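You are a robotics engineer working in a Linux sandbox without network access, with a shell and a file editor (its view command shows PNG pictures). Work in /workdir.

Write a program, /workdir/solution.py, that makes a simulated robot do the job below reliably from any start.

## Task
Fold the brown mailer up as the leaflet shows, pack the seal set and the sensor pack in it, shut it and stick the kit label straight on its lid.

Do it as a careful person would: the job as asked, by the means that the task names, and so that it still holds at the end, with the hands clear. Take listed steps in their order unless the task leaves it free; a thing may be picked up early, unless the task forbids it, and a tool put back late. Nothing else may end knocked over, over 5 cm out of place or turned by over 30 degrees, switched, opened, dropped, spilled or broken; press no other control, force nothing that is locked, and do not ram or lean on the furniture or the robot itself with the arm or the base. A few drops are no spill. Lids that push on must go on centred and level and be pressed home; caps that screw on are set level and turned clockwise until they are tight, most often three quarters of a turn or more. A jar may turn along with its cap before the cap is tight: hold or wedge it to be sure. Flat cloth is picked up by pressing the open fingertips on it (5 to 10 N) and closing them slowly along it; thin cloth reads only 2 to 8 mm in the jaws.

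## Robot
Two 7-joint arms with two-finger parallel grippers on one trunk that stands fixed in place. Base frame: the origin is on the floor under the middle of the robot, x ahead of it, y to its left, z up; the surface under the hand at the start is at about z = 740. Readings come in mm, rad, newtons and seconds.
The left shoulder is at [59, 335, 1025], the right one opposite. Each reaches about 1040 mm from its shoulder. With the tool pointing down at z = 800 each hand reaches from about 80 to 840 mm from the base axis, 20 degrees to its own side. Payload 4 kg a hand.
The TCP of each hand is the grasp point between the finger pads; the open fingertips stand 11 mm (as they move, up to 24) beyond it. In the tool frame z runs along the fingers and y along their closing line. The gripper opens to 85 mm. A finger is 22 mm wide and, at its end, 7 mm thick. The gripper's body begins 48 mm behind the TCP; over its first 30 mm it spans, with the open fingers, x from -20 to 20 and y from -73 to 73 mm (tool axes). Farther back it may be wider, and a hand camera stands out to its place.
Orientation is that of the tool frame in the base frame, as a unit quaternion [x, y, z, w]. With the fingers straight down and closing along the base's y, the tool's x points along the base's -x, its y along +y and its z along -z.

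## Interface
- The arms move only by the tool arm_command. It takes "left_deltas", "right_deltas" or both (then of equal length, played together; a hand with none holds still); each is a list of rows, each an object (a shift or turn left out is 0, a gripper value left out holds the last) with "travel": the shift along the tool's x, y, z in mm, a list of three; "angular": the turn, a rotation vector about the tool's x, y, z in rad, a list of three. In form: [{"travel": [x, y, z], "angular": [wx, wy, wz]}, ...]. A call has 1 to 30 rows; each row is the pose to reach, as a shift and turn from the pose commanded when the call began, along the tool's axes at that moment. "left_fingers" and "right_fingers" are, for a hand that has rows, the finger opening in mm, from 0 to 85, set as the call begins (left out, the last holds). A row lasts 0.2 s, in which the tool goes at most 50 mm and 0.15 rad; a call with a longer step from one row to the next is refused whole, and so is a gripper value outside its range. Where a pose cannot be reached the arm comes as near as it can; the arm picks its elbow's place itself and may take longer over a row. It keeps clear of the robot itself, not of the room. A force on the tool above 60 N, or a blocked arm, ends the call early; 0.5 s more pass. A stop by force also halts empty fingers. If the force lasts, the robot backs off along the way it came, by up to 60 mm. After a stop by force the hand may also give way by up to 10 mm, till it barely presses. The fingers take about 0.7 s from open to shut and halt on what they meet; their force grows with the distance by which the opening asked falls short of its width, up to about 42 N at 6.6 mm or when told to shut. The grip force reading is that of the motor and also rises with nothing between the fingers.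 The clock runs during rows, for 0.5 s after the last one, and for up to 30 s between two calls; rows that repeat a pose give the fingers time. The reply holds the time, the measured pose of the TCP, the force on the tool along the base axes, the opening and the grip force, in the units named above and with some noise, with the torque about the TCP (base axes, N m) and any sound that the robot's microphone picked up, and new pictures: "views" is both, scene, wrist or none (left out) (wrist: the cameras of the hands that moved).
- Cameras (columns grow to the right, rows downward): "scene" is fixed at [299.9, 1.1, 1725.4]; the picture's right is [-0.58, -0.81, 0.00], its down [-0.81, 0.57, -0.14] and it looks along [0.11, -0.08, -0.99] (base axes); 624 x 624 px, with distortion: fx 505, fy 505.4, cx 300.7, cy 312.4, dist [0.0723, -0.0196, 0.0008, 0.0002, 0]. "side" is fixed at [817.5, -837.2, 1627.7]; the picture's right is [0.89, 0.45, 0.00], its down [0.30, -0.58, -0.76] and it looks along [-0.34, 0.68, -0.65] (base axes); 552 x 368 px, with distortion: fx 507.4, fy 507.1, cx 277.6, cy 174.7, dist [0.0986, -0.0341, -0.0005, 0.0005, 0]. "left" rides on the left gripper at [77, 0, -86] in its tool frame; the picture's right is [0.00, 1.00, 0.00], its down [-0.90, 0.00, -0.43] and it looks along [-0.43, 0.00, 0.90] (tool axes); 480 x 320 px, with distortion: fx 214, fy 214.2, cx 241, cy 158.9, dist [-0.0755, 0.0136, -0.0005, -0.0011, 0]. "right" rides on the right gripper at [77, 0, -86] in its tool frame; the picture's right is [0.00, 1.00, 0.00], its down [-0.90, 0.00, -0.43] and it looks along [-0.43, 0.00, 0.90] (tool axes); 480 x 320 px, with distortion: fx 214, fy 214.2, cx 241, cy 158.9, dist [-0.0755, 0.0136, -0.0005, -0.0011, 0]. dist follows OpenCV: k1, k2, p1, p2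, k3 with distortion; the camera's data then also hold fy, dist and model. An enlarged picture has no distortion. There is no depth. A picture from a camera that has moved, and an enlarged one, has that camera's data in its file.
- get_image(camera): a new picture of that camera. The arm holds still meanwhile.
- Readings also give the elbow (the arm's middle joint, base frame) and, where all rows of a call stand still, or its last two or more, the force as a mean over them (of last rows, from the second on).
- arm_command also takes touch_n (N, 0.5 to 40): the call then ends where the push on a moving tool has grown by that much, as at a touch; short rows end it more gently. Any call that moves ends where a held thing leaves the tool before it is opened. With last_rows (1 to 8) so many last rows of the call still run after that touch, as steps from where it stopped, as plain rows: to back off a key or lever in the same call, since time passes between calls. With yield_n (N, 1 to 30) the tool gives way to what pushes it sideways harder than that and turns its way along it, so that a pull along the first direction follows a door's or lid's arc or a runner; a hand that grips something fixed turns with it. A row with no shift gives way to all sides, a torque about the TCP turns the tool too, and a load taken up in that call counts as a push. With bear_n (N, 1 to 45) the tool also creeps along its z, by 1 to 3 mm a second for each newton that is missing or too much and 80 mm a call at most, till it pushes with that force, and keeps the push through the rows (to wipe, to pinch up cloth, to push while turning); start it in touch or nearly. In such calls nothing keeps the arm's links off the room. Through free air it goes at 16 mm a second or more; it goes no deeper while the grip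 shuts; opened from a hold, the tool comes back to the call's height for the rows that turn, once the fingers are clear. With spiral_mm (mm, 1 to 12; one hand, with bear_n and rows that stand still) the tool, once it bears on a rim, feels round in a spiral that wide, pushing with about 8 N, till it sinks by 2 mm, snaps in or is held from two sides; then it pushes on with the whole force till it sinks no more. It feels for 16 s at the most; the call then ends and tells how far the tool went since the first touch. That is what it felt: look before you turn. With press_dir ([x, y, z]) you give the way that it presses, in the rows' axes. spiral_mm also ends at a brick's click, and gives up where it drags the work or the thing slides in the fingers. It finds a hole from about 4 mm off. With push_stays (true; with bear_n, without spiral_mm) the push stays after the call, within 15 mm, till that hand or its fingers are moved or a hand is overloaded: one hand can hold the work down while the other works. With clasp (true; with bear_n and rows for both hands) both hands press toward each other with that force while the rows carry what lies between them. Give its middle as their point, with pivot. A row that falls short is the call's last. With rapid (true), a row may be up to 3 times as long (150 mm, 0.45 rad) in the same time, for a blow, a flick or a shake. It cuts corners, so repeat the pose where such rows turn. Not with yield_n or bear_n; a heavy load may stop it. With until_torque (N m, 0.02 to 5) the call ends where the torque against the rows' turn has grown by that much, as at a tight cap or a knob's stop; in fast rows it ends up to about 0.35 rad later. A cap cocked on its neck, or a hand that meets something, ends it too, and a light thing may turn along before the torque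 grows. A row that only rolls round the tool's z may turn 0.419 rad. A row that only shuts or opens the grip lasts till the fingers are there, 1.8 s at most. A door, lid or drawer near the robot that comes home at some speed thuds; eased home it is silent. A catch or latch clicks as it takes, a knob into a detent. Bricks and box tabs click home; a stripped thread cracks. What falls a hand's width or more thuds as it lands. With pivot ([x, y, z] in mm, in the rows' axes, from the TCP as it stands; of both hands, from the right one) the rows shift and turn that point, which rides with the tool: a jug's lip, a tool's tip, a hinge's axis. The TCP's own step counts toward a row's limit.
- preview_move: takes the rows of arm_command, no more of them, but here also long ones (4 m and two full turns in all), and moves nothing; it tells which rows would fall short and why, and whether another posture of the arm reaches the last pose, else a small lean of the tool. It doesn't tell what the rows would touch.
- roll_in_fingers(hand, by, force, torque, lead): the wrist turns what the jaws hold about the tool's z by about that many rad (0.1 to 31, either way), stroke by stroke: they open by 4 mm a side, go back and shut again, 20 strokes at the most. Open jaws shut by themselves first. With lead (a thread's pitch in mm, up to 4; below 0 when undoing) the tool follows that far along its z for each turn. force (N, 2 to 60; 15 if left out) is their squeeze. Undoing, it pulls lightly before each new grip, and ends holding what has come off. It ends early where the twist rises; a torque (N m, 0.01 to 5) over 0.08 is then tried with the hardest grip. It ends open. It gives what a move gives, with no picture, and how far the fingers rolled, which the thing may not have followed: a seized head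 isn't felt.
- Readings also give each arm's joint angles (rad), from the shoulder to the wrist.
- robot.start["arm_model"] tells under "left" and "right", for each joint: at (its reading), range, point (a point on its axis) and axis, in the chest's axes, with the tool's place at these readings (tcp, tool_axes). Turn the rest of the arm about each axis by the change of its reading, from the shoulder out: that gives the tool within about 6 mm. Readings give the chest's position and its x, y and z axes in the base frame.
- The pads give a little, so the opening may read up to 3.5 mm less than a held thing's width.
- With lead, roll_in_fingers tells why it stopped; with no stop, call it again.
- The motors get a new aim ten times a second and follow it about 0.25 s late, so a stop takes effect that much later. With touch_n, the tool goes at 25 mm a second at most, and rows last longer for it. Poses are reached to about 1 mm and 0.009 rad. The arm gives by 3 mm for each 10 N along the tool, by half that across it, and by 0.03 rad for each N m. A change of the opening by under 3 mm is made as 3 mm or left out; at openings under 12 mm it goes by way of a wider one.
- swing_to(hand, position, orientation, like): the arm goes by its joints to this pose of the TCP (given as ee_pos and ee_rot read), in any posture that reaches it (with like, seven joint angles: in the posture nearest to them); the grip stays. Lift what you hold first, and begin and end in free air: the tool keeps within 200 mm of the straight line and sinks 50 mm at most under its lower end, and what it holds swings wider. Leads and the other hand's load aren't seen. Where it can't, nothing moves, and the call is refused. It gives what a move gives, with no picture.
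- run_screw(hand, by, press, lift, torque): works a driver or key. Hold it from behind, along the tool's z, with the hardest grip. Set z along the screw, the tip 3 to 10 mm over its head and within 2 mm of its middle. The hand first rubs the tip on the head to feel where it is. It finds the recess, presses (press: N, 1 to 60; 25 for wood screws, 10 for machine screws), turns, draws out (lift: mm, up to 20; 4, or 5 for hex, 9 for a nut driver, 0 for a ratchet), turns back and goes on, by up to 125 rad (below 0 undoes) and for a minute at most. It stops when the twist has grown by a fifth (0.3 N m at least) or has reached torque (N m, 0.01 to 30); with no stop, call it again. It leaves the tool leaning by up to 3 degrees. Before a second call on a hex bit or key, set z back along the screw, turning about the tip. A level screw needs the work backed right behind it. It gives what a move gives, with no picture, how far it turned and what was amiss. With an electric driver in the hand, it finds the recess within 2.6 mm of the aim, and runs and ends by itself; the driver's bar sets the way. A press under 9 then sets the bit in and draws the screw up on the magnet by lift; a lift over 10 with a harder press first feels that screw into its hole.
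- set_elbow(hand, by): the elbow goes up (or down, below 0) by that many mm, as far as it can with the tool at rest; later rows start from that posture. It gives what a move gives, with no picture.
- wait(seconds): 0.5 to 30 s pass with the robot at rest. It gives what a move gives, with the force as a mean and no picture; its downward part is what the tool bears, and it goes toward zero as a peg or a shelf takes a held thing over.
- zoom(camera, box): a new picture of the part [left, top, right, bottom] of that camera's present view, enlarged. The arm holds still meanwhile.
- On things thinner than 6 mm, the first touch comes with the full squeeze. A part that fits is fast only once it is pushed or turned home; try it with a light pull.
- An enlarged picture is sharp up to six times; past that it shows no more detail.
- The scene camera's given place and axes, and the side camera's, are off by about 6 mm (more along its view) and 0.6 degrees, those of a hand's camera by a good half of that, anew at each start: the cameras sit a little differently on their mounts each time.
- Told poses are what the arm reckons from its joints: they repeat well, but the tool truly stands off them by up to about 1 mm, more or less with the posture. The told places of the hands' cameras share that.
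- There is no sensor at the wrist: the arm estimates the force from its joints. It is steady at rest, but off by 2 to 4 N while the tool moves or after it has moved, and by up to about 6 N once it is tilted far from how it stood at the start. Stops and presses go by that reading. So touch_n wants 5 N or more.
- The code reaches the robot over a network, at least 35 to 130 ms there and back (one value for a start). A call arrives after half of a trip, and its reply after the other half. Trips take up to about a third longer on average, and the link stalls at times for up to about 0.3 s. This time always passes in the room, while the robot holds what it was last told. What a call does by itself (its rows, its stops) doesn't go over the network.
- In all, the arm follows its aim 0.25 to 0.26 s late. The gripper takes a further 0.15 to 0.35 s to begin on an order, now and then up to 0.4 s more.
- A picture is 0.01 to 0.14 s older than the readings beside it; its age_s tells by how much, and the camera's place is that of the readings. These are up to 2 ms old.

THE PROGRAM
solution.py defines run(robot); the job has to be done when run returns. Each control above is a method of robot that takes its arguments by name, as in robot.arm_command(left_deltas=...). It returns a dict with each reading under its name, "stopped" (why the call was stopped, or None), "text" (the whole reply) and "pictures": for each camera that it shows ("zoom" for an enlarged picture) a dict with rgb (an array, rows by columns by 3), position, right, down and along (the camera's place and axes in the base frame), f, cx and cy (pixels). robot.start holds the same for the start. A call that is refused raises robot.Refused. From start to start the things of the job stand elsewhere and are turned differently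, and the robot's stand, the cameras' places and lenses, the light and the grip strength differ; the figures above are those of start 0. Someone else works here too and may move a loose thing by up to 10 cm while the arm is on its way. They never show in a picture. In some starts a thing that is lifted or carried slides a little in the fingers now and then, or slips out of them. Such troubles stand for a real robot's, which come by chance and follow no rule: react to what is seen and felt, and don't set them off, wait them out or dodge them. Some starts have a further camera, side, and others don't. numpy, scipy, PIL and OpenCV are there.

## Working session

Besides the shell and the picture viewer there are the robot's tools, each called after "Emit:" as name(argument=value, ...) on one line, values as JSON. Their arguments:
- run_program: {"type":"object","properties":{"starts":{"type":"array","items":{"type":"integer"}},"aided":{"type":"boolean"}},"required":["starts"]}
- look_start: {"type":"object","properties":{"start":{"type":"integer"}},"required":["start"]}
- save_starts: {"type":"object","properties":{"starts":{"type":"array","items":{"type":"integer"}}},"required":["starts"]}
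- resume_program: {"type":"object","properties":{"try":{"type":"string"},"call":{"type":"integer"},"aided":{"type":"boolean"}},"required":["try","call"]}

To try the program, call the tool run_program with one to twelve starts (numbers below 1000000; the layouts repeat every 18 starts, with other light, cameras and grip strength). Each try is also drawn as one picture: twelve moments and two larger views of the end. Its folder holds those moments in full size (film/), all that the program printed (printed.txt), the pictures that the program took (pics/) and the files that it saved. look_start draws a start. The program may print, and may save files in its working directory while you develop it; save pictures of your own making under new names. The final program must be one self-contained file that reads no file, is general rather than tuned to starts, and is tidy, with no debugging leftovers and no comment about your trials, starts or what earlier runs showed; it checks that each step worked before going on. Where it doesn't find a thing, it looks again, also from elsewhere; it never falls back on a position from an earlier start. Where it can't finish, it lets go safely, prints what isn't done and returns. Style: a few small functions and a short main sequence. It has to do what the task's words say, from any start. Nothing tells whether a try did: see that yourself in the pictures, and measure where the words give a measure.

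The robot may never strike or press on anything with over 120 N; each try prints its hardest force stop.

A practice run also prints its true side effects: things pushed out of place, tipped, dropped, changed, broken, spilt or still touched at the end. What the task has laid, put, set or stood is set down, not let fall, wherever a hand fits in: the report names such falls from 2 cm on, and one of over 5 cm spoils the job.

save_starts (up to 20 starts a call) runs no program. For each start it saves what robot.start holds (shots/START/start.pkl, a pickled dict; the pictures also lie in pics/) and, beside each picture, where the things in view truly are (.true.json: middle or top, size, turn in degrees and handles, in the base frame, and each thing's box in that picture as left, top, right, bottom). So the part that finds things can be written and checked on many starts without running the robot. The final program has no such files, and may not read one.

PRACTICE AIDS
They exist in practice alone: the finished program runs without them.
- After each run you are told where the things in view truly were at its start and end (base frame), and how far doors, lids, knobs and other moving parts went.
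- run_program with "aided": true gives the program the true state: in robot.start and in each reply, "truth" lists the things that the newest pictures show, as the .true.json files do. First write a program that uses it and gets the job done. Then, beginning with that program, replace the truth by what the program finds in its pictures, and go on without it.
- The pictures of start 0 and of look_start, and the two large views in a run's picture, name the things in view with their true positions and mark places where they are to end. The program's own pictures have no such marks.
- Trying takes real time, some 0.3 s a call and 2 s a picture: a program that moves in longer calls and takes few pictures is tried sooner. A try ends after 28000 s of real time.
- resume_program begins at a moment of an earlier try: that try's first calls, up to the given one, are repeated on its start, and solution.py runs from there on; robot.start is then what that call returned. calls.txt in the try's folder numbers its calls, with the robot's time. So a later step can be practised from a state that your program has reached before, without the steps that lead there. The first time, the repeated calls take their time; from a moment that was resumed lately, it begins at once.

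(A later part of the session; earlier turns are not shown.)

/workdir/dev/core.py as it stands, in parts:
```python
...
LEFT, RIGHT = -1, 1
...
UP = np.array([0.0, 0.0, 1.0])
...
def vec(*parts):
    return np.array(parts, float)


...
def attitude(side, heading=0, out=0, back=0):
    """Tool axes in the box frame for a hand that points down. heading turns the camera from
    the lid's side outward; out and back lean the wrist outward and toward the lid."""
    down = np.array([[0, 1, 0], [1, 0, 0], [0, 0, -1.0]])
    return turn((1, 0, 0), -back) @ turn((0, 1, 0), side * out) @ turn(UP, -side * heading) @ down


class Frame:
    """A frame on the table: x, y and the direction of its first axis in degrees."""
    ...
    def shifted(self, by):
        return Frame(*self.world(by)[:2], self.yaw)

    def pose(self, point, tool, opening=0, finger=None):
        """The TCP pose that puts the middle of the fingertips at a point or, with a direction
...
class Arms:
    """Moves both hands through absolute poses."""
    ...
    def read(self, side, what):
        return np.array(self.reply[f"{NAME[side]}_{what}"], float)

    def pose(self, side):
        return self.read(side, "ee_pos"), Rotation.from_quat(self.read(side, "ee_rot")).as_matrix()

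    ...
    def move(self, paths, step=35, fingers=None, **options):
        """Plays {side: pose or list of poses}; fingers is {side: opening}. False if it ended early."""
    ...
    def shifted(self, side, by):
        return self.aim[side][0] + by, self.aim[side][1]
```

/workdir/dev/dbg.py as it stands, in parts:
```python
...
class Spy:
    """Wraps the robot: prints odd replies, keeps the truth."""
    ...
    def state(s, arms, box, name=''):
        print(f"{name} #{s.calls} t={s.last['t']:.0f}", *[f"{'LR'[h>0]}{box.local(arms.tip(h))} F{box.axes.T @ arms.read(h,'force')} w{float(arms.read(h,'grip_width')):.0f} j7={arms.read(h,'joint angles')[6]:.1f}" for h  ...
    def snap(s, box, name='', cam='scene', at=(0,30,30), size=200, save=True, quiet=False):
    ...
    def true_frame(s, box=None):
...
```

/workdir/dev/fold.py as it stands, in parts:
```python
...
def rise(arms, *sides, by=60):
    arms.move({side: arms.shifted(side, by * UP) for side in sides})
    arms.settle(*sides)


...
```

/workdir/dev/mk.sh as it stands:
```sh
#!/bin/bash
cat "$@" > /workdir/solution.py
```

```bash
cd /workdir; cat dev/dbg.py; cat dev/fold.py; for i in 1 2 3; do echo "--- m$i"; cat dev/m$i.py; done
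```

```text
import time
from PIL import Image
np.set_printoptions(precision=1, suppress=True, linewidth=200)
SHORT = {'front wall':'F','back wall':'B','lid':'lid','tuck flap':'tuck','left front ear':'lfe','right front ear':'rfe','left back ear':'lbe','right back ear':'rbe',
 'left outer wall':'lO','left wall top':'lT','left inner wall':'lI','right outer wall':'rO','right wall top':'rT','right inner wall':'rI','left lid wing':'lW','right lid wing':'rW'}
class Spy:
    """Wraps the robot: prints odd replies, keeps the truth."""
    def __init__(s, robot):
        s.r = robot; s.start = robot.start; s.Refused = robot.Refused; s.T = {}; s.n = 0; s.calls = 0; s.cams = {}; s.t0 = time.time(); s.note(robot.start); s.last = robot.start
    def note(s, r):
        for t in r.get('truth') or []: s.T[t['name']] = t
    def __getattr__(s, name):
        def call(**a):
            r = getattr(s.r, name)(**a); s.calls += 1; s.note(r)
            if 'left_ee_pos' in r: s.last = r
            if name in ('arm_command', 'swing_to'):
                extra = [l for l in r['text'].split('\n') if not l.startswith(('t:', 'left_', 'right_', 'chest', 'truth')) and 'joints allow' not in l]
                t = ' | '.join(extra).replace("the force on the tool changed by as much as was asked; the commanded pose now lies on the row's line, as far along as the tool got", 'touch')
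                if t: print(f'   !#{s.calls}', t[:260])
            return r
        return call
    def state(s, arms, box, name=''):
        print(f"{name} #{s.calls} t={s.last['t']:.0f}", *[f"{'LR'[h>0]}{box.local(arms.tip(h))} F{box.axes.T @ arms.read(h,'force')} w{float(arms.read(h,'grip_width')):.0f} j7={arms.read(h,'joint angles')[6]:.1f}" for h in NAME])
    def snap(s, box, name='', cam='scene', at=(0,30,30), size=200, save=True, quiet=False):
        if cam not in s.cams: s.cams[cam] = s.get_image(camera=cam)['pictures'][cam]
        c = s.cams[cam]; d = box.world(at) - c['position']; z = d @ c['along']
        q = np.array([c['f'] * (d @ c['right']) / z + c['cx'], c['f'] * (d @ c['down']) / z + c['cy']]); k = size * c['f'] / z
        H, W = c['rgb'].shape[:2]
        r = s.zoom(camera=cam, box=[int(max(0,q[0]-k)), int(max(0,q[1]-k)), int(min(W,q[0]+k)), int(min(H,q[1]+k))])
        if save:
            im = r['pictures']['zoom']['rgb'].copy(); cv2.putText(im, f'{s.n} {name}', (5, 22), 0, 0.8, (255,255,0), 2)
            Image.fromarray(im).save(f's{s.n:02d}.jpg', quality=88); s.n += 1
        T = r.get('truth') or []
        m = [t for t in T if t['name'] == 'brown mailer']
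        ms = f"base{box.local(m[0]['centre'])} dyaw{m[0]['yaw']-box.yaw:.0f} tilt{m[0]['tilt']}" if m else ''
        if not quiet: print(f'  [{s.n-1} {name}]', ms, ' '.join(f"{v}={t['now']:.0f}" for k, v in SHORT.items() for t in T if t['name'] == 'brown mailer ' + k and abs(t['now']) > 1.5))
        return T
    def angle(s, short):
        return [s.T.get('brown mailer ' + k, {}).get('now') for k, v in SHORT.items() if v == short][0]
    def true_frame(s, box=None):
        T = s.start.get('truth') if box is None else None
        for cam in ('scene', 'side'):
            if T and any(t['name'] == 'brown mailer' for t in T): break
            T = s.snap(box, cam=cam, save=False, quiet=True) if box is not None else s.get_image(camera=cam).get('truth')
        T = {t['name']: t for t in T}; m = T['brown mailer']
        A, B = [(0, 0)], [m['centre'][:2]]
        for n, p in (('front wall', (0,-51.5)), ('back wall', (0,51.5)), ('left outer wall', (-88,0)), ('right outer wall', (88,0))):
            if 'brown mailer ' + n in T: A.append(p); B.append(T['brown mailer ' + n]['pivot'][:2])
        A = np.array(A, float) @ [1, 1j]; B = np.array(B, float) @ [1, 1j]
        z = ((B - B.mean()) * np.conj(A - A.mean())).sum() + 6000 * np.exp(1j * np.radians(m['yaw'])); z /= abs(z)
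        o = B.mean() - z * A.mean()
        return Frame(o.real, o.imag, np.degrees(np.angle(z)))
U, V = vec(1, 0, 0), vec(0, 1, 0)
FRONT, BACK = vec(0, -51.5, 0), vec(0, 51.5, 0)
READY = [0, 0.4, 0, 1.7, 0, 1.1, 0]
AHEAD = Frame(0, 0, -90)

def get_ready(arms):
    """Both hands beside the work, high up, with the wrists in the middle of their range."""
    ready = {side: AHEAD.pose(vec(side * 300, 450, 290), attitude(side)) for side in NAME}
    arms.move({side: (ready[side][0], arms.aim[side][1]) for side in NAME}, fingers={LEFT: 0, RIGHT: 0})
    for side in NAME:
        arms.swing(side, ready[side], READY)

def arc(hinge, outward, radius, angle):
    return hinge + radius * (outward * cos(angle) + UP * sin(angle))

def lowest(tool, opening=0):
    """How far the lowest corner of the fingertips is under their middle."""
    return 11 * abs(tool[2, 0]) + (opening / 2 + 7) * abs(tool[2, 1])

def hold_down(arms, box, side, point, tool, opening=0, force=30):
    point = point + lowest(tool, opening) * UP
    arms.move({side: box.pose(point + 30 * UP, tool, opening)}, fingers={side: opening})
    arms.move({side: box.pose(point + (CARD + 0.5) * UP, tool, opening)}, step=10)
    arms.bear(side, force)
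    return box.world(point)

def rise(arms, *sides, by=60):
    arms.move({side: arms.shifted(side, by * UP) for side in sides})
    arms.settle(*sides)


def drag(arms, box, goal, g):
    pivot = vec(0, 60, 0)
    a, b, by = box.world(pivot), goal.world(pivot), goal.yaw - box.yaw
    def both(share, z):
        frame = Frame(*(a + share * (b - a))[:2], -90 + by * (share - 0.5))
        return {s: frame.pose(vec(s * 72, 0, z + lowest(attitude(s, 0, 18))), attitude(s, 0, 18)) for s in NAME}
    arms.move(both(0, 140)); arms.move(both(0, 12)); arms.move(both(0, -5), step=4); g.state(arms, box, 'drag')
    for k0, k1 in ((0, 0.5), (0.5, 1)):
        path = [both(k, -5) for k in steps(k0, k1, 0.05)]
        arms.move({s: [p[s] for p in path] for s in NAME}, step=15); g.state(arms, box, 'drag'); g.snap(goal, save=False)
    arms.move(both(1, 10), step=4); arms.move(both(1, 120))

def edge_lift(arms, box, side, heading, lean, opening, edge, outward, length, bite, angle, g):
    """Bites a panel's flat edge with one fingertip and swings it up about its crease."""
    tool = turn(np.cross(UP, outward), lean) @ attitude(side, heading)
    at = lambda point: box.pose(point, tool, opening, outward)
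    edge = edge + (7 * sin(lean) - 1) * UP
    arms.move({side: [at(edge + 10 * outward + 70 * UP), at(edge + 10 * outward + 5 * UP)]}, fingers={side: opening})
    arms.move({side: [at(edge + 9 * outward), at(edge - bite * outward)]}, step=3); g.state(arms, box, 'edge')
    felt = (box.local(arms.tip(side, box.axes @ outward)) - edge) @ outward; print('felt', felt)
    hinge = edge + (felt - length) * outward
    arms.move({side: [at(arc(hinge, outward, length - 0.75 * bite, a)) for a in steps(0, angle, 4)]}); g.state(arms, box, 'lift')
    g.snap(box, 'lift', save=False)
    arms.move({side: [at(arc(hinge, outward, length + 22, angle - 8)), at(arc(hinge, outward, length + 22, angle - 8) + 25 * UP)]})
    g.snap(box, 'free', save=False)

def fold_front(arms, box, g):
    hold = attitude(LEFT, 0, 25, 10)
    arms.move({RIGHT: box.pose(vec(70, -100, 110), attitude(RIGHT, 90)), LEFT: box.pose(vec(-20, 24, 100), hold)})
    held = hold_down(arms, box, LEFT, vec(5, 24, 0), hold); g.state(arms, box, 'hold')
    now = lambda: box.shifted((arms.tip(LEFT) - held) @ box.axes)
    edge_lift(arms, now(), RIGHT, 90, 14, 30, vec(25, -107.6, 0), -V, 56, 15, 56, g)
    tool = attitude(RIGHT, 90, 10, -25); h = FRONT + vec(50, 0, 1.4); frame = now()
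    P = lambda p: frame.pose(p, tool, 0, -V)
    arms.move({RIGHT: [P(vec(50, -128, 45)), P(vec(50, -122, 7))]}, fingers={RIGHT: 0})
    path = [arc(h, -V, np.interp(a, (20, 90), (48, 44)), a) for a in steps(20, 170, 7)]
    arms.move({RIGHT: [P(vec(50, -108, 7))] + [P(p) for p in path]}, step=8); g.state(arms, box, '170'); g.snap(frame, save=False)
    arms.move({RIGHT: [P(arc(h, -V, 44, a)) for a in steps(160, 50, 12)] + [P(vec(50, -95, 100))]})
    frame = now()
    rise(arms, LEFT, by=110); g.snap(frame, 'free')
    return frame

def fold_back(arms, box, g):
    hold = attitude(LEFT, 90, 20, 0)
    arms.move({LEFT: box.pose(vec(-165, 0, 100), hold, 75), RIGHT: box.pose(vec(40, 100, 110), attitude(RIGHT, 90))}, fingers={LEFT: 75, RIGHT: 60})
    held = hold_down(arms, box, LEFT, vec(-165, 0, 0), hold, 75); g.state(arms, box, 'hold')
    now = lambda: box.shifted((arms.tip(LEFT) - held) @ box.axes)
    for k in range(3):
        edge_lift(arms, now(), RIGHT, 90, 6, 60, vec(-20, 258, 0), V, 206.5, 7, 90, g)
        if g.angle('B') > 20: break
        arms.move({RIGHT: box.pose(vec(-20, 240, 120), attitude(RIGHT, 90))})
    g.snap(now(), 'free')
    return now()

def overfold_back(arms, box, g):
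    hinge = BACK + vec(-20, 0, 1.4)
    def at(angle, radius):
        tool = attitude(RIGHT, 90, 0, np.interp(angle, (35, 95), (0, 25)))
        return box.pose(arc(hinge, V, radius, angle) + np.interp(angle, (100, 150), (10, 0)) * V, tool)
    way = [at(a, np.interp(a, (95, 105, 115, 130), (186, 150, 100, 58))) for a in steps(15, 174, 3)]
    arms.move({RIGHT: [at(60, 240), at(35, 235), at(15, 222)]}, fingers={RIGHT: 0})
    for a, b in ((0, 46), (46, 51), (51, 99)):
        arms.move({RIGHT: way[a:b]}, step=15); g.state(arms, box, f'back {15+3*b}'); g.snap(box, 'back', save=b > 60)
    arms.move({RIGHT: way[:14:-2] + [at(65, 240)]}); g.snap(box, 'free')

def fold_ear(arms, box, side, end, g):
    def at(u, inside, z=14):
        out, back = (50, np.interp(inside, (-50, 0), (8, 0))) if end > 0 else (np.interp(u, (62, 112), (50, 35)), np.interp(inside, (-20, 30), (15, 0)))
        return vec(side * u, end * (51.5 - inside), z), out, back
    def pose(point, out, back):
        return box.pose(point, attitude(side, 0, out, back))
    go = lambda *p: pose(*at(*p))
    press = lambda inside, lean: pose(at(60, inside)[0], 50, -end * lean)
    arms.move({side: [go(180, -46, 120), go(145, -46, 46), go(112, -46)]}, fingers={side: 0})
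    arms.move({side: [go(112, 0), go(108, 26), go(85, 32), go(62, 32), press(22, 10), press(13, 15)]}, step=10); g.state(arms, box, 'ear'); g.snap(box, 'ear', save=False)
    arms.move({side: [press(24, 8), go(62, 34), go(62, 52 + 6 * end, 20), go(135, 52 + 6 * end, 80), go(180, 52, 120)]}); g.snap(box, 'free', save=False)

def nudge_wall(arms, box, side, end, angle, g):
    """Pushes the front or back wall up to an angle from outside."""
    tool = attitude(side, 0, 40, 10)
    def at(u, gap, z=42):
        return box.pose(vec(side * u, end * (65 + z / np.tan(np.radians(angle)) + gap), z), tool)
    arms.move({side: [at(170, 35, 110), at(130, 35, 60), at(68, 35)]}, fingers={side: 0})
    arms.move({side: at(68, 0)}, step=8); g.snap(box, 'nudge', save=False)
    arms.move({side: [at(68, 30), at(130, 35, 60), at(170, 35, 110)]}); g.snap(box, 'nudge', save=False)

def roll_side(arms, box, side, g):
    out = side * U; k = 'l' if side < 0 else 'r'
    hold = attitude(-side, 90, 22)
    arms.move({-side: [box.pose(vec(-side * 130, -8, 120), hold), box.pose(vec(-side * 28, -8, 90), hold)], side: box.pose(vec(side * 200, -26, 110), attitude(side, 0, 14))}, fingers={-side: 0})
    held = hold_down(arms, box, -side, vec(-side * 28, -8, 0), hold); g.state(arms, box, 'hold')
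    now = lambda: box.shifted((arms.tip(-side) - held) @ box.axes)
    edge_lift(arms, now(), side, 0, 14, 30, vec(side * 206.5, -25, 0), out, 60, 8, 40, g)
    frame = now(); hinge = vec(side * 88, -24, 1.4)
    def at(s, z, lean, opening, finger, back=0):
        return frame.pose(hinge + s * out + z * UP, attitude(side, 0, lean, back), opening, finger * out)
    top = lambda a, w: at(52 + 61.5 * cos(a), max(61.5 * sin(a) - 19, 1.5), 14, w, 1)
    arms.move({side: [at(128, 40, 14, 46, 1), at(126, 2, 14, 46, 1)]}, fingers={side: 46})
    arms.move({side: [top(a, 46) for a in steps(15, 75, 5)]}, step=6); g.state(arms, frame, 'top75'); g.snap(frame, 'top75', save=False)
    arms.move({side: [top(75, 24)] * 3 + [at(58 + 44 * cos(a), 44 * sin(a), 14, 24, 1) for a in steps(80, 105, 5)]}, fingers={side: 24}, step=6); g.snap(frame, 'top105')
    arms.move({side: [at(68 * cos(a), 68 * sin(a), 14, 24, 1, np.interp(a, (50, 100), (0, -12))) for a in steps(45, 120, 5)]}, step=6); g.state(arms, frame, 'L'); g.snap(frame, 'L')
    arms.move({side: [at(-10, 88, 14, 24, 1, -12), at(30, 100, 14, 24, 1, -12), at(45, 125, 14, 24, 1, -12)]}); g.snap(frame, 'free')
    push = lambda s, z, lean=15, w=55: at(s, z, lean, w, -1, -15)
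    arms.move({side: [push(85, 125), push(85, 85)]}, fingers={side: 55})
    arms.move({side: [push(45, 85), push(0, 88), push(-25, 80)]}, step=10); g.state(arms, frame, 'up'); g.snap(frame, 'up')
    arms.move({side: [push(-44, 64)]}, step=8); g.state(arms, frame, 'over'); g.snap(frame, 'over')
    arms.move({side: [push(-50, 52), push(-50, 38, 0)]}, step=8); g.state(arms, frame, 'down'); g.snap(frame, 'down')
    for w, z in ((36, 28), (22, 25), (12, 25), (8, 25)):
        arms.move({side: [push(min(1.5, w / 2 - 3.5) - w, z, 0, w)] * 5}, fingers={side: w}); g.state(arms, frame, f'w{w}'); g.snap(frame, f'w{w}', save=w == 8)
    arms.move({side: [push(-18.5, 25, 0, 30)] * 4}, fingers={side: 30})
    rise(arms, side, by=90); g.snap(frame, 'free')
    return frame
--- m1
def run(robot):
    g = Spy(robot); arms = Arms(g); box = g.true_frame()
    get_ready(arms)
    goal = Frame(390, 20, -90); drag(arms, box, goal, g); box = g.true_frame(goal); print(box.x, box.y, box.yaw, '#', g.calls)
    box = fold_front(arms, box, g); print('#', g.calls)
    box = fold_back(arms, g.true_frame(box), g)
--- m2
def run(robot):
    g = Spy(robot); arms = Arms(g); box = g.true_frame(Frame(410, 14, -94))
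    overfold_back(arms, box.shifted(-3 * V), g); box = g.true_frame(box); print('#', g.calls)
    arms.move({RIGHT: [box.pose(vec(190, 110, 220), attitude(RIGHT, 45, 25))]})
    fold_ear(arms, box, RIGHT, 1, g); box = g.true_frame(box)
    fold_ear(arms, box, RIGHT, -1, g); g.snap(box, 'end')
    hold = attitude(RIGHT, 90, 12)
    arms.move({RIGHT: box.pose(vec(172, -5, 110), hold, 75)}, fingers={RIGHT: 75})
    hold_down(arms, box, RIGHT, vec(172, 0, 0), hold, 75); rise(arms, LEFT, by=100); box = g.true_frame(box); print('#', g.calls)
    fold_ear(arms, box, LEFT, -1, g); box = g.true_frame(box)
    fold_ear(arms, box, LEFT, 1, g); g.snap(box, 'end'); print('#', g.calls)
    t = attitude(LEFT, 0, 20, 20)
    arms.move({LEFT: [box.pose(vec(-170, 130, 120), t), box.pose(vec(-60, 130, 45), t), box.pose(vec(-60, 100, 45), t)]})
    arms.move({LEFT: box.pose(vec(-60, 63, 45), t)}, step=8); g.snap(box, 'push', save=False)
    arms.move({LEFT: box.pose(vec(-60, 100, 45), t)}, step=8); g.snap(box, 'free')
--- m3
def run(robot):
    g = Spy(robot); arms = Arms(g); box = g.true_frame(Frame(410, 14, -94))
    nudge_wall(arms, box, LEFT, 1, 82, g); nudge_wall(arms, box, LEFT, -1, 90, g)
    rise(arms, RIGHT, by=100); print('#', g.calls)
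    roll_side(arms, box, LEFT, g)
```

```bash
cd /workdir; cat runs/021_start15/printed.txt | tail -60; cat dev/sheet.py; cat runs/021_start15/calls.txt | tail -30
```

```text
  [-1 nudge] base[-0.2  0.1  2. ] dyaw0 tilt0 B=82 lid=10 rfe=88 lbe=86 rbe=85
  [-1 nudge] base[-0.2  0.1  2. ] dyaw0 tilt0 B=82 rfe=88 lbe=86 rbe=85
  [-1 nudge] base[-0.3  1.1  2. ] dyaw0 tilt0 F=91 lfe=79 rfe=88 lbe=86 rbe=85
  [-1 nudge] base[-0.3  1.1  2. ] dyaw0 tilt0 lfe=79 rfe=88 rbe=85
   !#13 stopped in row 3 (right hand): the held thing left the tool; the commanded pose is now the measured one
# 14
hold #18 t=194 L[-200.2  -27.3  111.1] F[ 0.3 -0.9 -0.3] w0 j7=0.1 R[27.1 -8.6  6.3] F[ 3.7 -1.8 29.9] w0 j7=-1.3
edge #20 t=197 L[-189.9  -25.8    5.1] F[-13.1  -2.3   0.2] w32 j7=0.2 R[27.9 -7.9  6.3] F[ 3.8 -1.6 30. ] w0 j7=-1.3
felt -1.2384860962261257
lift #21 t=200 L[-176.7  -26.    41.2] F[-8.2 -2.5  3.8] w31 j7=0.1 R[28.  -7.8  6.3] F[ 3.4 -1.2 29.4] w0 j7=-1.3
  [-1 lift] base[0.7 1.7 1. ] dyaw0 tilt0 F=81 B=82 lid=10 lfe=79 rfe=88 rbe=85 lT=14 lI=26
  [-1 free] base[0.7 1.7 1. ] dyaw0 tilt0 F=81 B=82 lid=10 lfe=79 rfe=88 rbe=85 lI=7
top75 #26 t=206 L[-134.   -24.9   48.9] F[-1.5 -0.7  0.7] w46 j7=0.0 R[28.  -7.9  6.3] F[ 3.7 -1.6 29.5] w0 j7=-1.3
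  [-1 top75] base[0.7 1.5 1. ] dyaw0 tilt0 F=81 B=82 lfe=79 rfe=88 lbe=86 rbe=85 lO=15 lT=28 lI=30
  [0 top105] base[0.7 1.5 1. ] dyaw0 tilt0 F=81 B=82 lfe=79 rfe=88 lbe=86 rbe=85 lO=16 lT=65 lI=29
L #30 t=213 L[-41.2 -25.4  65.1] F[ 0.1 -1.6  2.2] w24 j7=-0.2 R[27.9 -7.7  6.3] F[ 3.3 -1.  29.5] w0 j7=-1.3
  [1 L] base[0.7 1.5 1. ] dyaw0 tilt0 F=79 B=82 lid=10 lfe=96 rfe=88 lbe=89 rbe=85 lO=89 lT=78 lI=18
  [2 free] base[0.7 1.5 1. ] dyaw0 tilt0 F=79 B=82 lid=10 rfe=88 rbe=85 lT=40 lI=2
up #35 t=220 L[-89.  -23.5  75.5] F[-0.9 -1.9  0.6] w56 j7=0.3 R[27.6 -7.8  6.4] F[ 3.  -0.8 29.7] w0 j7=-1.3
  [3 up] base[0.7 1.5 1. ] dyaw0 tilt0 F=79 B=82 lfe=89 rfe=88 lbe=89 rbe=85 lO=87 lT=57 lI=5
over #37 t=221 L[-70.4 -23.1  59.9] F[-0.4 -0.1  0.5] w56 j7=0.2 R[27.6 -7.8  6.4] F[ 3.  -0.7 29.9] w0 j7=-1.3
  [4 over] base[0.7 1.5 1. ] dyaw0 tilt0 F=80 B=82 lfe=94 rfe=88 lbe=90 rbe=85 lO=90 lT=72 lI=13
down #39 t=223 L[-65.1 -24.4  41.1] F[ 1.1 -0.7  1.1] w56 j7=-0.1 R[27.6 -7.7  6.4] F[ 3.3 -0.7 30.9] w0 j7=-1.3
  [5 down] base[0.7 1.5 1. ] dyaw0 tilt0 F=80 B=82 lfe=95 rfe=88 lbe=90 rbe=85 lO=90 lT=78 lI=39
w36 #41 t=225 L[-71.5 -24.4  30.4] F[-2.3  0.5  1.2] w36 j7=-0.1 R[27.5 -7.7  6.4] F[ 2.9 -0.8 29.5] w0 j7=-1.3
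  [5 w36] base[0.7 1.5 1. ] dyaw0 tilt0 F=81 B=82 lfe=93 rfe=88 lbe=89 rbe=85 lO=89 lT=78 lI=61
w22 #43 t=226 L[-78.6 -24.7  27.4] F[-1.2 -0.4  1.9] w22 j7=-0.1 R[27.5 -7.7  6.4] F[ 2.8 -0.8 29.4] w0 j7=-1.3
  [5 w22] base[0.7 1.5 1. ] dyaw0 tilt0 F=81 B=82 lfe=91 rfe=88 lbe=89 rbe=85 lO=89 lT=78 lI=82
w12 #45 t=228 L[-82.8 -24.8  27.6] F[ 1.3 -1.9  1.6] w14 j7=-0.1 R[27.5 -7.6  6.4] F[ 2.8 -0.9 29.4] w0 j7=-1.3
  [5 w12] base[0.7 1.5 1. ] dyaw0 tilt0 F=81 B=82 lfe=89 rfe=88 lbe=89 rbe=85 lO=89 lT=73 lI=99
w8 #47 t=231 L[-84.8 -24.7  27.8] F[ 0.9 -0.3  2.7] w9 j7=-0.1 R[27.4 -7.6  6.4] F[ 2.8 -0.8 29.5] w0 j7=-1.3
  [6 w8] base[0.7 1.5 1. ] dyaw0 tilt0 F=81 B=82 lfe=90 rfe=88 lbe=90 rbe=85 lO=90 lT=70 lI=110
  [7 free] base[0.7 1.5 1. ] dyaw0 tilt0 F=81 B=82 lid=10 lfe=87 rfe=88 rbe=85 lT=44 lI=61
import sys,glob,os
from PIL import Image
d=sorted(glob.glob('/workdir/runs/*'),key=lambda p:int(os.path.basename(p).split('_')[0]))[-1]
a=sys.argv[1:]
if a and a[0][0]=='r': d=glob.glob('/workdir/runs/'+a.pop(0)[1:]+'*')[0]
fs=sorted(glob.glob(d+'/s*.jpg'))
if a: fs=[fs[int(i)] for i in a]
n=len(fs); cols=min(n,4 if n>6 else 3); rows=-(-n//cols); S=min(624,1600//cols)
W=Image.new('RGB',(cols*S,rows*S))
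for j,f in enumerate(fs):
    im=Image.open(f); k=S/max(im.size); im=im.resize((int(im.size[0]*k),int(im.size[1]*k)),Image.LANCZOS); W.paste(im,((j%cols)*S,(j//cols)*S))
W.save('/workdir/tmp/sheet.png'); print(d,n)
115 200.2 s zoom
116 201.1 s arm_command
117 201.2 s zoom
118 202.4 s arm_command
119 205.9 s arm_command
120 206.0 s zoom
121 208.6 s arm_command
122 208.6 s zoom
123 213.1 s arm_command
124 213.2 s zoom
125 214.9 s arm_command
126 214.9 s zoom
127 216.5 s arm_command
128 219.5 s arm_command
129 219.5 s zoom
130 221.1 s arm_command
131 221.1 s zoom
132 223.0 s arm_command
133 223.1 s zoom
134 224.6 s arm_command
135 224.7 s zoom
136 226.2 s arm_command
137 226.3 s zoom
138 227.9 s arm_command
139 227.9 s zoom
140 231.2 s arm_command
141 231.3 s zoom
142 233.0 s arm_command
143 234.2 s arm_command
144 234.3 s zoom
```

View /workdir/tmp/steps.png

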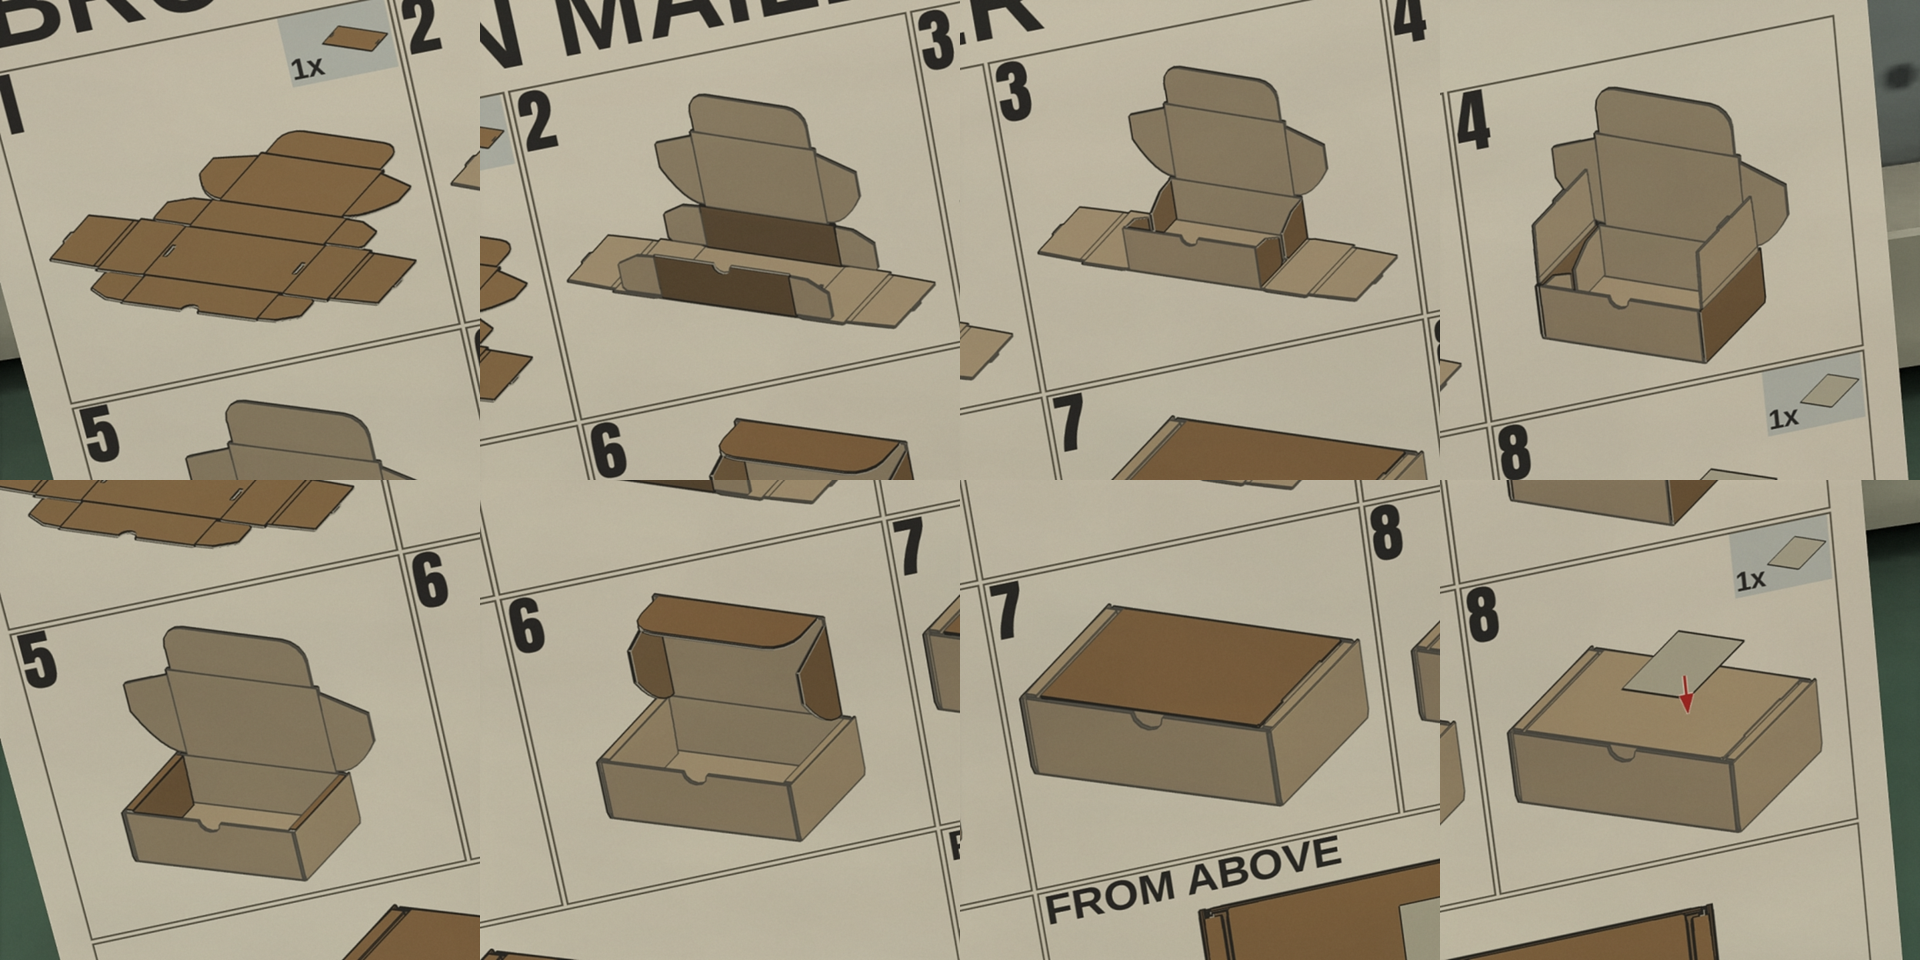

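```bash
cd /workdir/dev; cat > m5.py <<'EOF'

def run(robot):
    g = Spy(robot); arms = Arms(g); box = g.true_frame(Frame(410, 14, -94))
    side = LEFT
    g.state(arms, box, 'start')
    for k in range(4):
        arms.move({side: [arms.shifted(side, -2.5 * UP)] * 2}); g.state(arms, box, f'down{k}'); g.snap(box, 'down', save=k == 3)
    p, r = arms.aim[side]
    arms.move({side: [arms.aim[side]] * 4}, fingers={side: 26}); g.snap(box, 'open')
    rise(arms, side, by=90); g.snap(box, 'free')
EOF
./mk.sh core.py dbg.py fold.py m5.py
```

```text
(no output)
```

Emit:
resume_program(try="021_start15", call=140, aided=true)

```text
start 15: the program ran to its end; ended at 239 s after 14 calls; force stops 0; side effects: sk box is still touched; picture: runs/022_start15/film.png
truly, at the start (base frame, mm): brown mailer middle [472.0, -23.0, 741.0], turned -107.0 degrees; seal set middle [433.0, 320.0, 748.0], turned -65.0 degrees; brown mailer inside top [476.0, -24.0, 743.0], turned -107.0 degrees; sensor pack middle [667.0, 178.0, 748.0], turned 58.0 degrees; kit label middle [580.0, -322.0, 815.0], turned -102.0 degrees; brown mailer right back ear middle [517.0, -148.0, 741.0], turned to 0.0 degrees (shut 90.0, open 0.0); brown mailer right lid wing middle [597.0, -161.0, 741.0], turned to 0.0 degrees (shut 90.0, open 0.0); brown mailer right outer wall middle [439.0, -135.0, 741.0], turned to -0.0 degrees (shut 90.0, open 0.0); brown mailer right wall top middle [430.0, -165.0, 741.0], turned to -0.0 degrees (shut 90.0, open 0.0); brown mailer right inner wall middle [421.0, -195.0, 741.0], turned to -0.0 degrees (shut 90.0, open 0.0); brown mailer back wall middle [549.0, -45.0, 741.0], turned to -0.0 degrees (shut 90.0, open 0.0); brown mailer lid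 middle [624.0, -68.0, 741.0], turned to -0.0 degrees (shut 90.0, open 0.0); brown mailer right front ear middle [367.0, -103.0, 741.0], turned to -0.0 degrees (shut 90.0, open 0.0); label dispenser middle [663.0, -340.0, 797.0], turned -102.0 degrees; brown mailer tuck flap middle [696.0, -89.0, 741.0], turned to -0.0 degrees (shut 90.0, open 0.0); brown mailer front wall middle [396.0, 0.0, 741.0], turned to 0.0 degrees (shut 90.0, open 0.0)
truly, at the end (base frame, mm): brown mailer middle [411.0, 14.0, 741.0], turned -95.0 degrees; seal set middle [433.0, 320.0, 748.0], turned -65.0 degrees; brown mailer inside top [415.0, 14.0, 743.0], turned -95.0 degrees; sensor pack middle [667.0, 178.0, 748.0], turned 58.0 degrees; kit label middle [580.0, -322.0, 815.0], turned -102.0 degrees; brown mailer right front ear middle [370.0, -68.0, 772.0], turned to 88.0 degrees (shut 90.0, open 0.0); brown mailer front wall middle [356.0, 19.0, 769.0], turned to 81.5 degrees (shut 90.0, open 0.0); brown mailer right back ear middle [436.0, -75.0, 771.0], turned to 85.1 degrees (shut 90.0, open 0.0); brown mailer back wall middle [466.0, 9.0, 770.0], turned to 82.4 degrees (shut 90.0, open 0.0); brown mailer left wall top middle [419.0, 99.0, 800.0], turned to 70.2 degrees (shut 90.0, open 0.0); brown mailer right outer wall middle [401.0, -102.0, 742.0], turned to 0.1 degrees (shut 90.0, open 0.0); brown mailer left lid wing middle [476.0, 107.0, 848.0], turned to 0.9 degrees (shut 90.0, open 0.0); brown mailer left front ear middle [386.0, 102.0, 772.0], turned to 89.4 degrees (shut 90.0, open 0.0); brown mailer left inner wall middle [419.0, 96.0, 773.0], turned to 108.6 degrees (shut 90.0, open 0.0); brown mailer left outer wall middle [419.0, 102.0, 770.0], turned to 89.8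 degrees (shut 90.0, open 0.0); brown mailer lid middle [468.0, 9.0, 848.0], turned to 10.2 degrees (shut 90.0, open 0.0)
truly, parts that move: brown mailer right back ear turns from 90 (shut) to 0 (open) degrees: 0 at the start, 0 to 85.1 on the way, 85.1 at the end; brown mailer right lid wing turns from 90 (shut) to 0 (open) degrees: 0 at the start, 0 to 0.1 on the way, 0.1 at the end; brown mailer right outer wall turns from 90 (shut) to 0 (open) degrees: -0 at the start, -0 to 0.1 on the way, 0.1 at the end; brown mailer right wall top turns from 90 (shut) to 0 (open) degrees: -0 at the start, -0.7 to -0 on the way, -0.6 at the end; brown mailer right inner wall turns from 90 (shut) to 0 (open) degrees: -0 at the start, -0 to 0.7 on the way, 0.6 at the end; brown mailer back wall turns from 90 (shut) to 0 (open) degrees: -0 at the start, -0 to 82.4 on the way, 82.4 at the end; brown mailer lid turns from 90 (shut) to 0 (open) degrees: -0 at the start, -0 to 10.2 on the way, 10.2 at the end; brown mailer right front ear turns from 90 (shut) to 0 (open) degrees: -0 at the start, -0 to 88 on the way, 88 at the end
start #2 t=231 L[-85.  -26.3  27.8] F[ 0.9 -0.3  2.7] w9 j7=-0.1 R[27.  -9.2  6.2] F[ 2.8 -0.8 29.5] w0 j7=-1.3
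down0 #3 t=232 L[-85.  -26.2  27.4] F[ 0.3 -1.5  6.4] w9 j7=-0.1 R[27.  -9.2  6.2] F[ 2.6 -0.7 29.3] w0 j7=-1.3
  [-1 down] base[ 0.2 -0.2  1. ] dyaw0 tilt0 F=81 B=82 lfe=90 rfe=88 lbe=90 rbe=85 lO=90 lT=70 lI=110
down1 #5 t=233 L[-85.3 -26.1  25.5] F[ 0.6 -1.8  6.2] w10 j7=-0.1 R[26.9 -9.2  6.2] F[ 2.5 -0.7 29.3] w0 j7=-1.3
  [-1 down] base[ 0.2 -0.2  1. ] dyaw0 tilt0 F=81 B=82 lfe=90 rfe=88 lbe=90 rbe=85 lO=90 lT=70 lI=110
down2 #7 t=234 L[-85.3 -25.9  22.7] F[-0.8 -0.6  6.9] w9 j7=-0.1 R[26.9 -9.1  6.2] F[ 2.5 -0.5 29.3] w0 j7=-1.3
  [-1 down] base[ 0.2 -0.2  1. ] dyaw0 tilt0 F=81 B=82 lfe=90 rfe=88 lbe=90 rbe=85 lO=90 lT=70 lI=110
down3 #9 t=235 L[-85.2 -26.   19.9] F[-0.2 -0.6  7. ] w9 j7=-0.1 R[26.9 -9.1  6.2] F[ 2.4 -0.6 29.3] w0 j7=-1.3
  [0 down] base[ 0.2 -0.2  1. ] dyaw0 tilt0 F=82 B=82 lid=10 lfe=90 rfe=88 lbe=90 rbe=85 lO=90 lT=71 lI=109
  [1 open] base[ 0.2 -0.2  1. ] dyaw0 tilt0 F=82 B=82 lid=10 lfe=89 rfe=88 lbe=90 rbe=85 lO=90 lT=70 lI=109
  [2 free] base[ 0.2 -0.2  1. ] dyaw0 tilt0 F=82 B=82 lid=10 lfe=89 rfe=88 rbe=85 lO=90 lT=70 lI=109
```

```bash
cd /workdir; python dev/sheet.py; ls runs/022_start15; cat runs/022_start15/calls.txt | tail -16
```

```text
/workdir/runs/022_start15 3
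calls.txt
film
film.png
pics
printed.txt
s00.jpg
s01.jpg
s02.jpg
solution.py
139 227.9 s zoom
140 231.2 s arm_command
141 231.3 s get_image
142 231.3 s zoom
143 232.3 s arm_command
144 232.4 s zoom
145 233.4 s arm_command
146 233.4 s zoom
147 234.4 s arm_command
148 234.4 s zoom
149 235.4 s arm_command
150 235.5 s zoom
151 237.7 s arm_command
152 237.7 s zoom
153 238.9 s arm_command
154 239.0 s zoom
```

View /workdir/tmp/sheet.png

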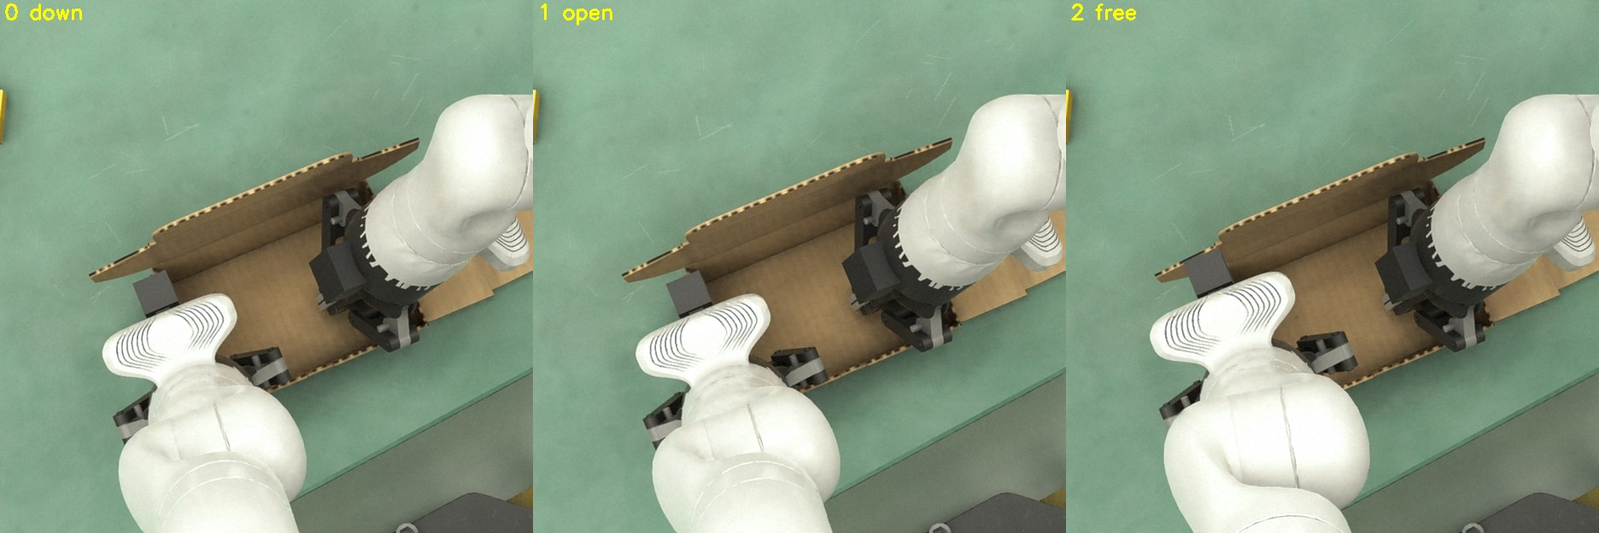

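```bash
cd /workdir/dev; python - <<'EOF'
import re
s=open('dbg.py').read()
s=s.replace("""            if name in ('arm_command', 'swing_to'):
""","""            if name not in ('arm_command', 'swing_to') and re.search('click|sound|thud', r['text']): print(f'   !!#{s.calls}', name, [l for l in r['text'].split('\\n') if re.search('click|sound|thud', l)])
            if name in ('arm_command', 'swing_to'):
""")
open('dbg.py','w').write(s)
EOF
cat > m5.py <<'EOF'

def run(robot):
    g = Spy(robot); arms = Arms(g); box = g.true_frame(Frame(410, 14, -94))
    side = LEFT
    print([k for k in robot.start if k not in ('truth',)])
    tool = attitude(side, 0, 25, -10)
    arms.move({side: box.pose(vec(-150, -20, 130), tool)}, fingers={side: 0})
    rise(arms, RIGHT, by=150)
    arms.move({RIGHT: box.pose(vec(60, -20, 160), attitude(RIGHT, 90, 35))})
    g.snap(box, 'free', at=(-60, 0, 30), size=90)
    g.snap(box, 'side', cam='side', at=(-60, 0, 30), size=90)
    arms.move({side: box.pose(vec(-82, -10, 80), tool)})
    for z in (64, 60, 56, 52, 48):
        arms.move({side: [box.pose(vec(-82, -10, z), tool)] * 2}); g.state(arms, box, f'z{z}'); g.snap(box, save=False)
    print(arms.reply['text'][:1500].split('truth')[0])
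    arms.move({side: [box.pose(vec(-82, -10, 90), tool), box.pose(vec(-170, -20, 130), tool)]})
    g.snap(box, 'free', at=(-60, 0, 30), size=90)
    g.snap(box, 'side', cam='side', at=(-60, 0, 30), size=90)
EOF
./mk.sh core.py dbg.py fold.py m5.py
```

```text
(no output)
```

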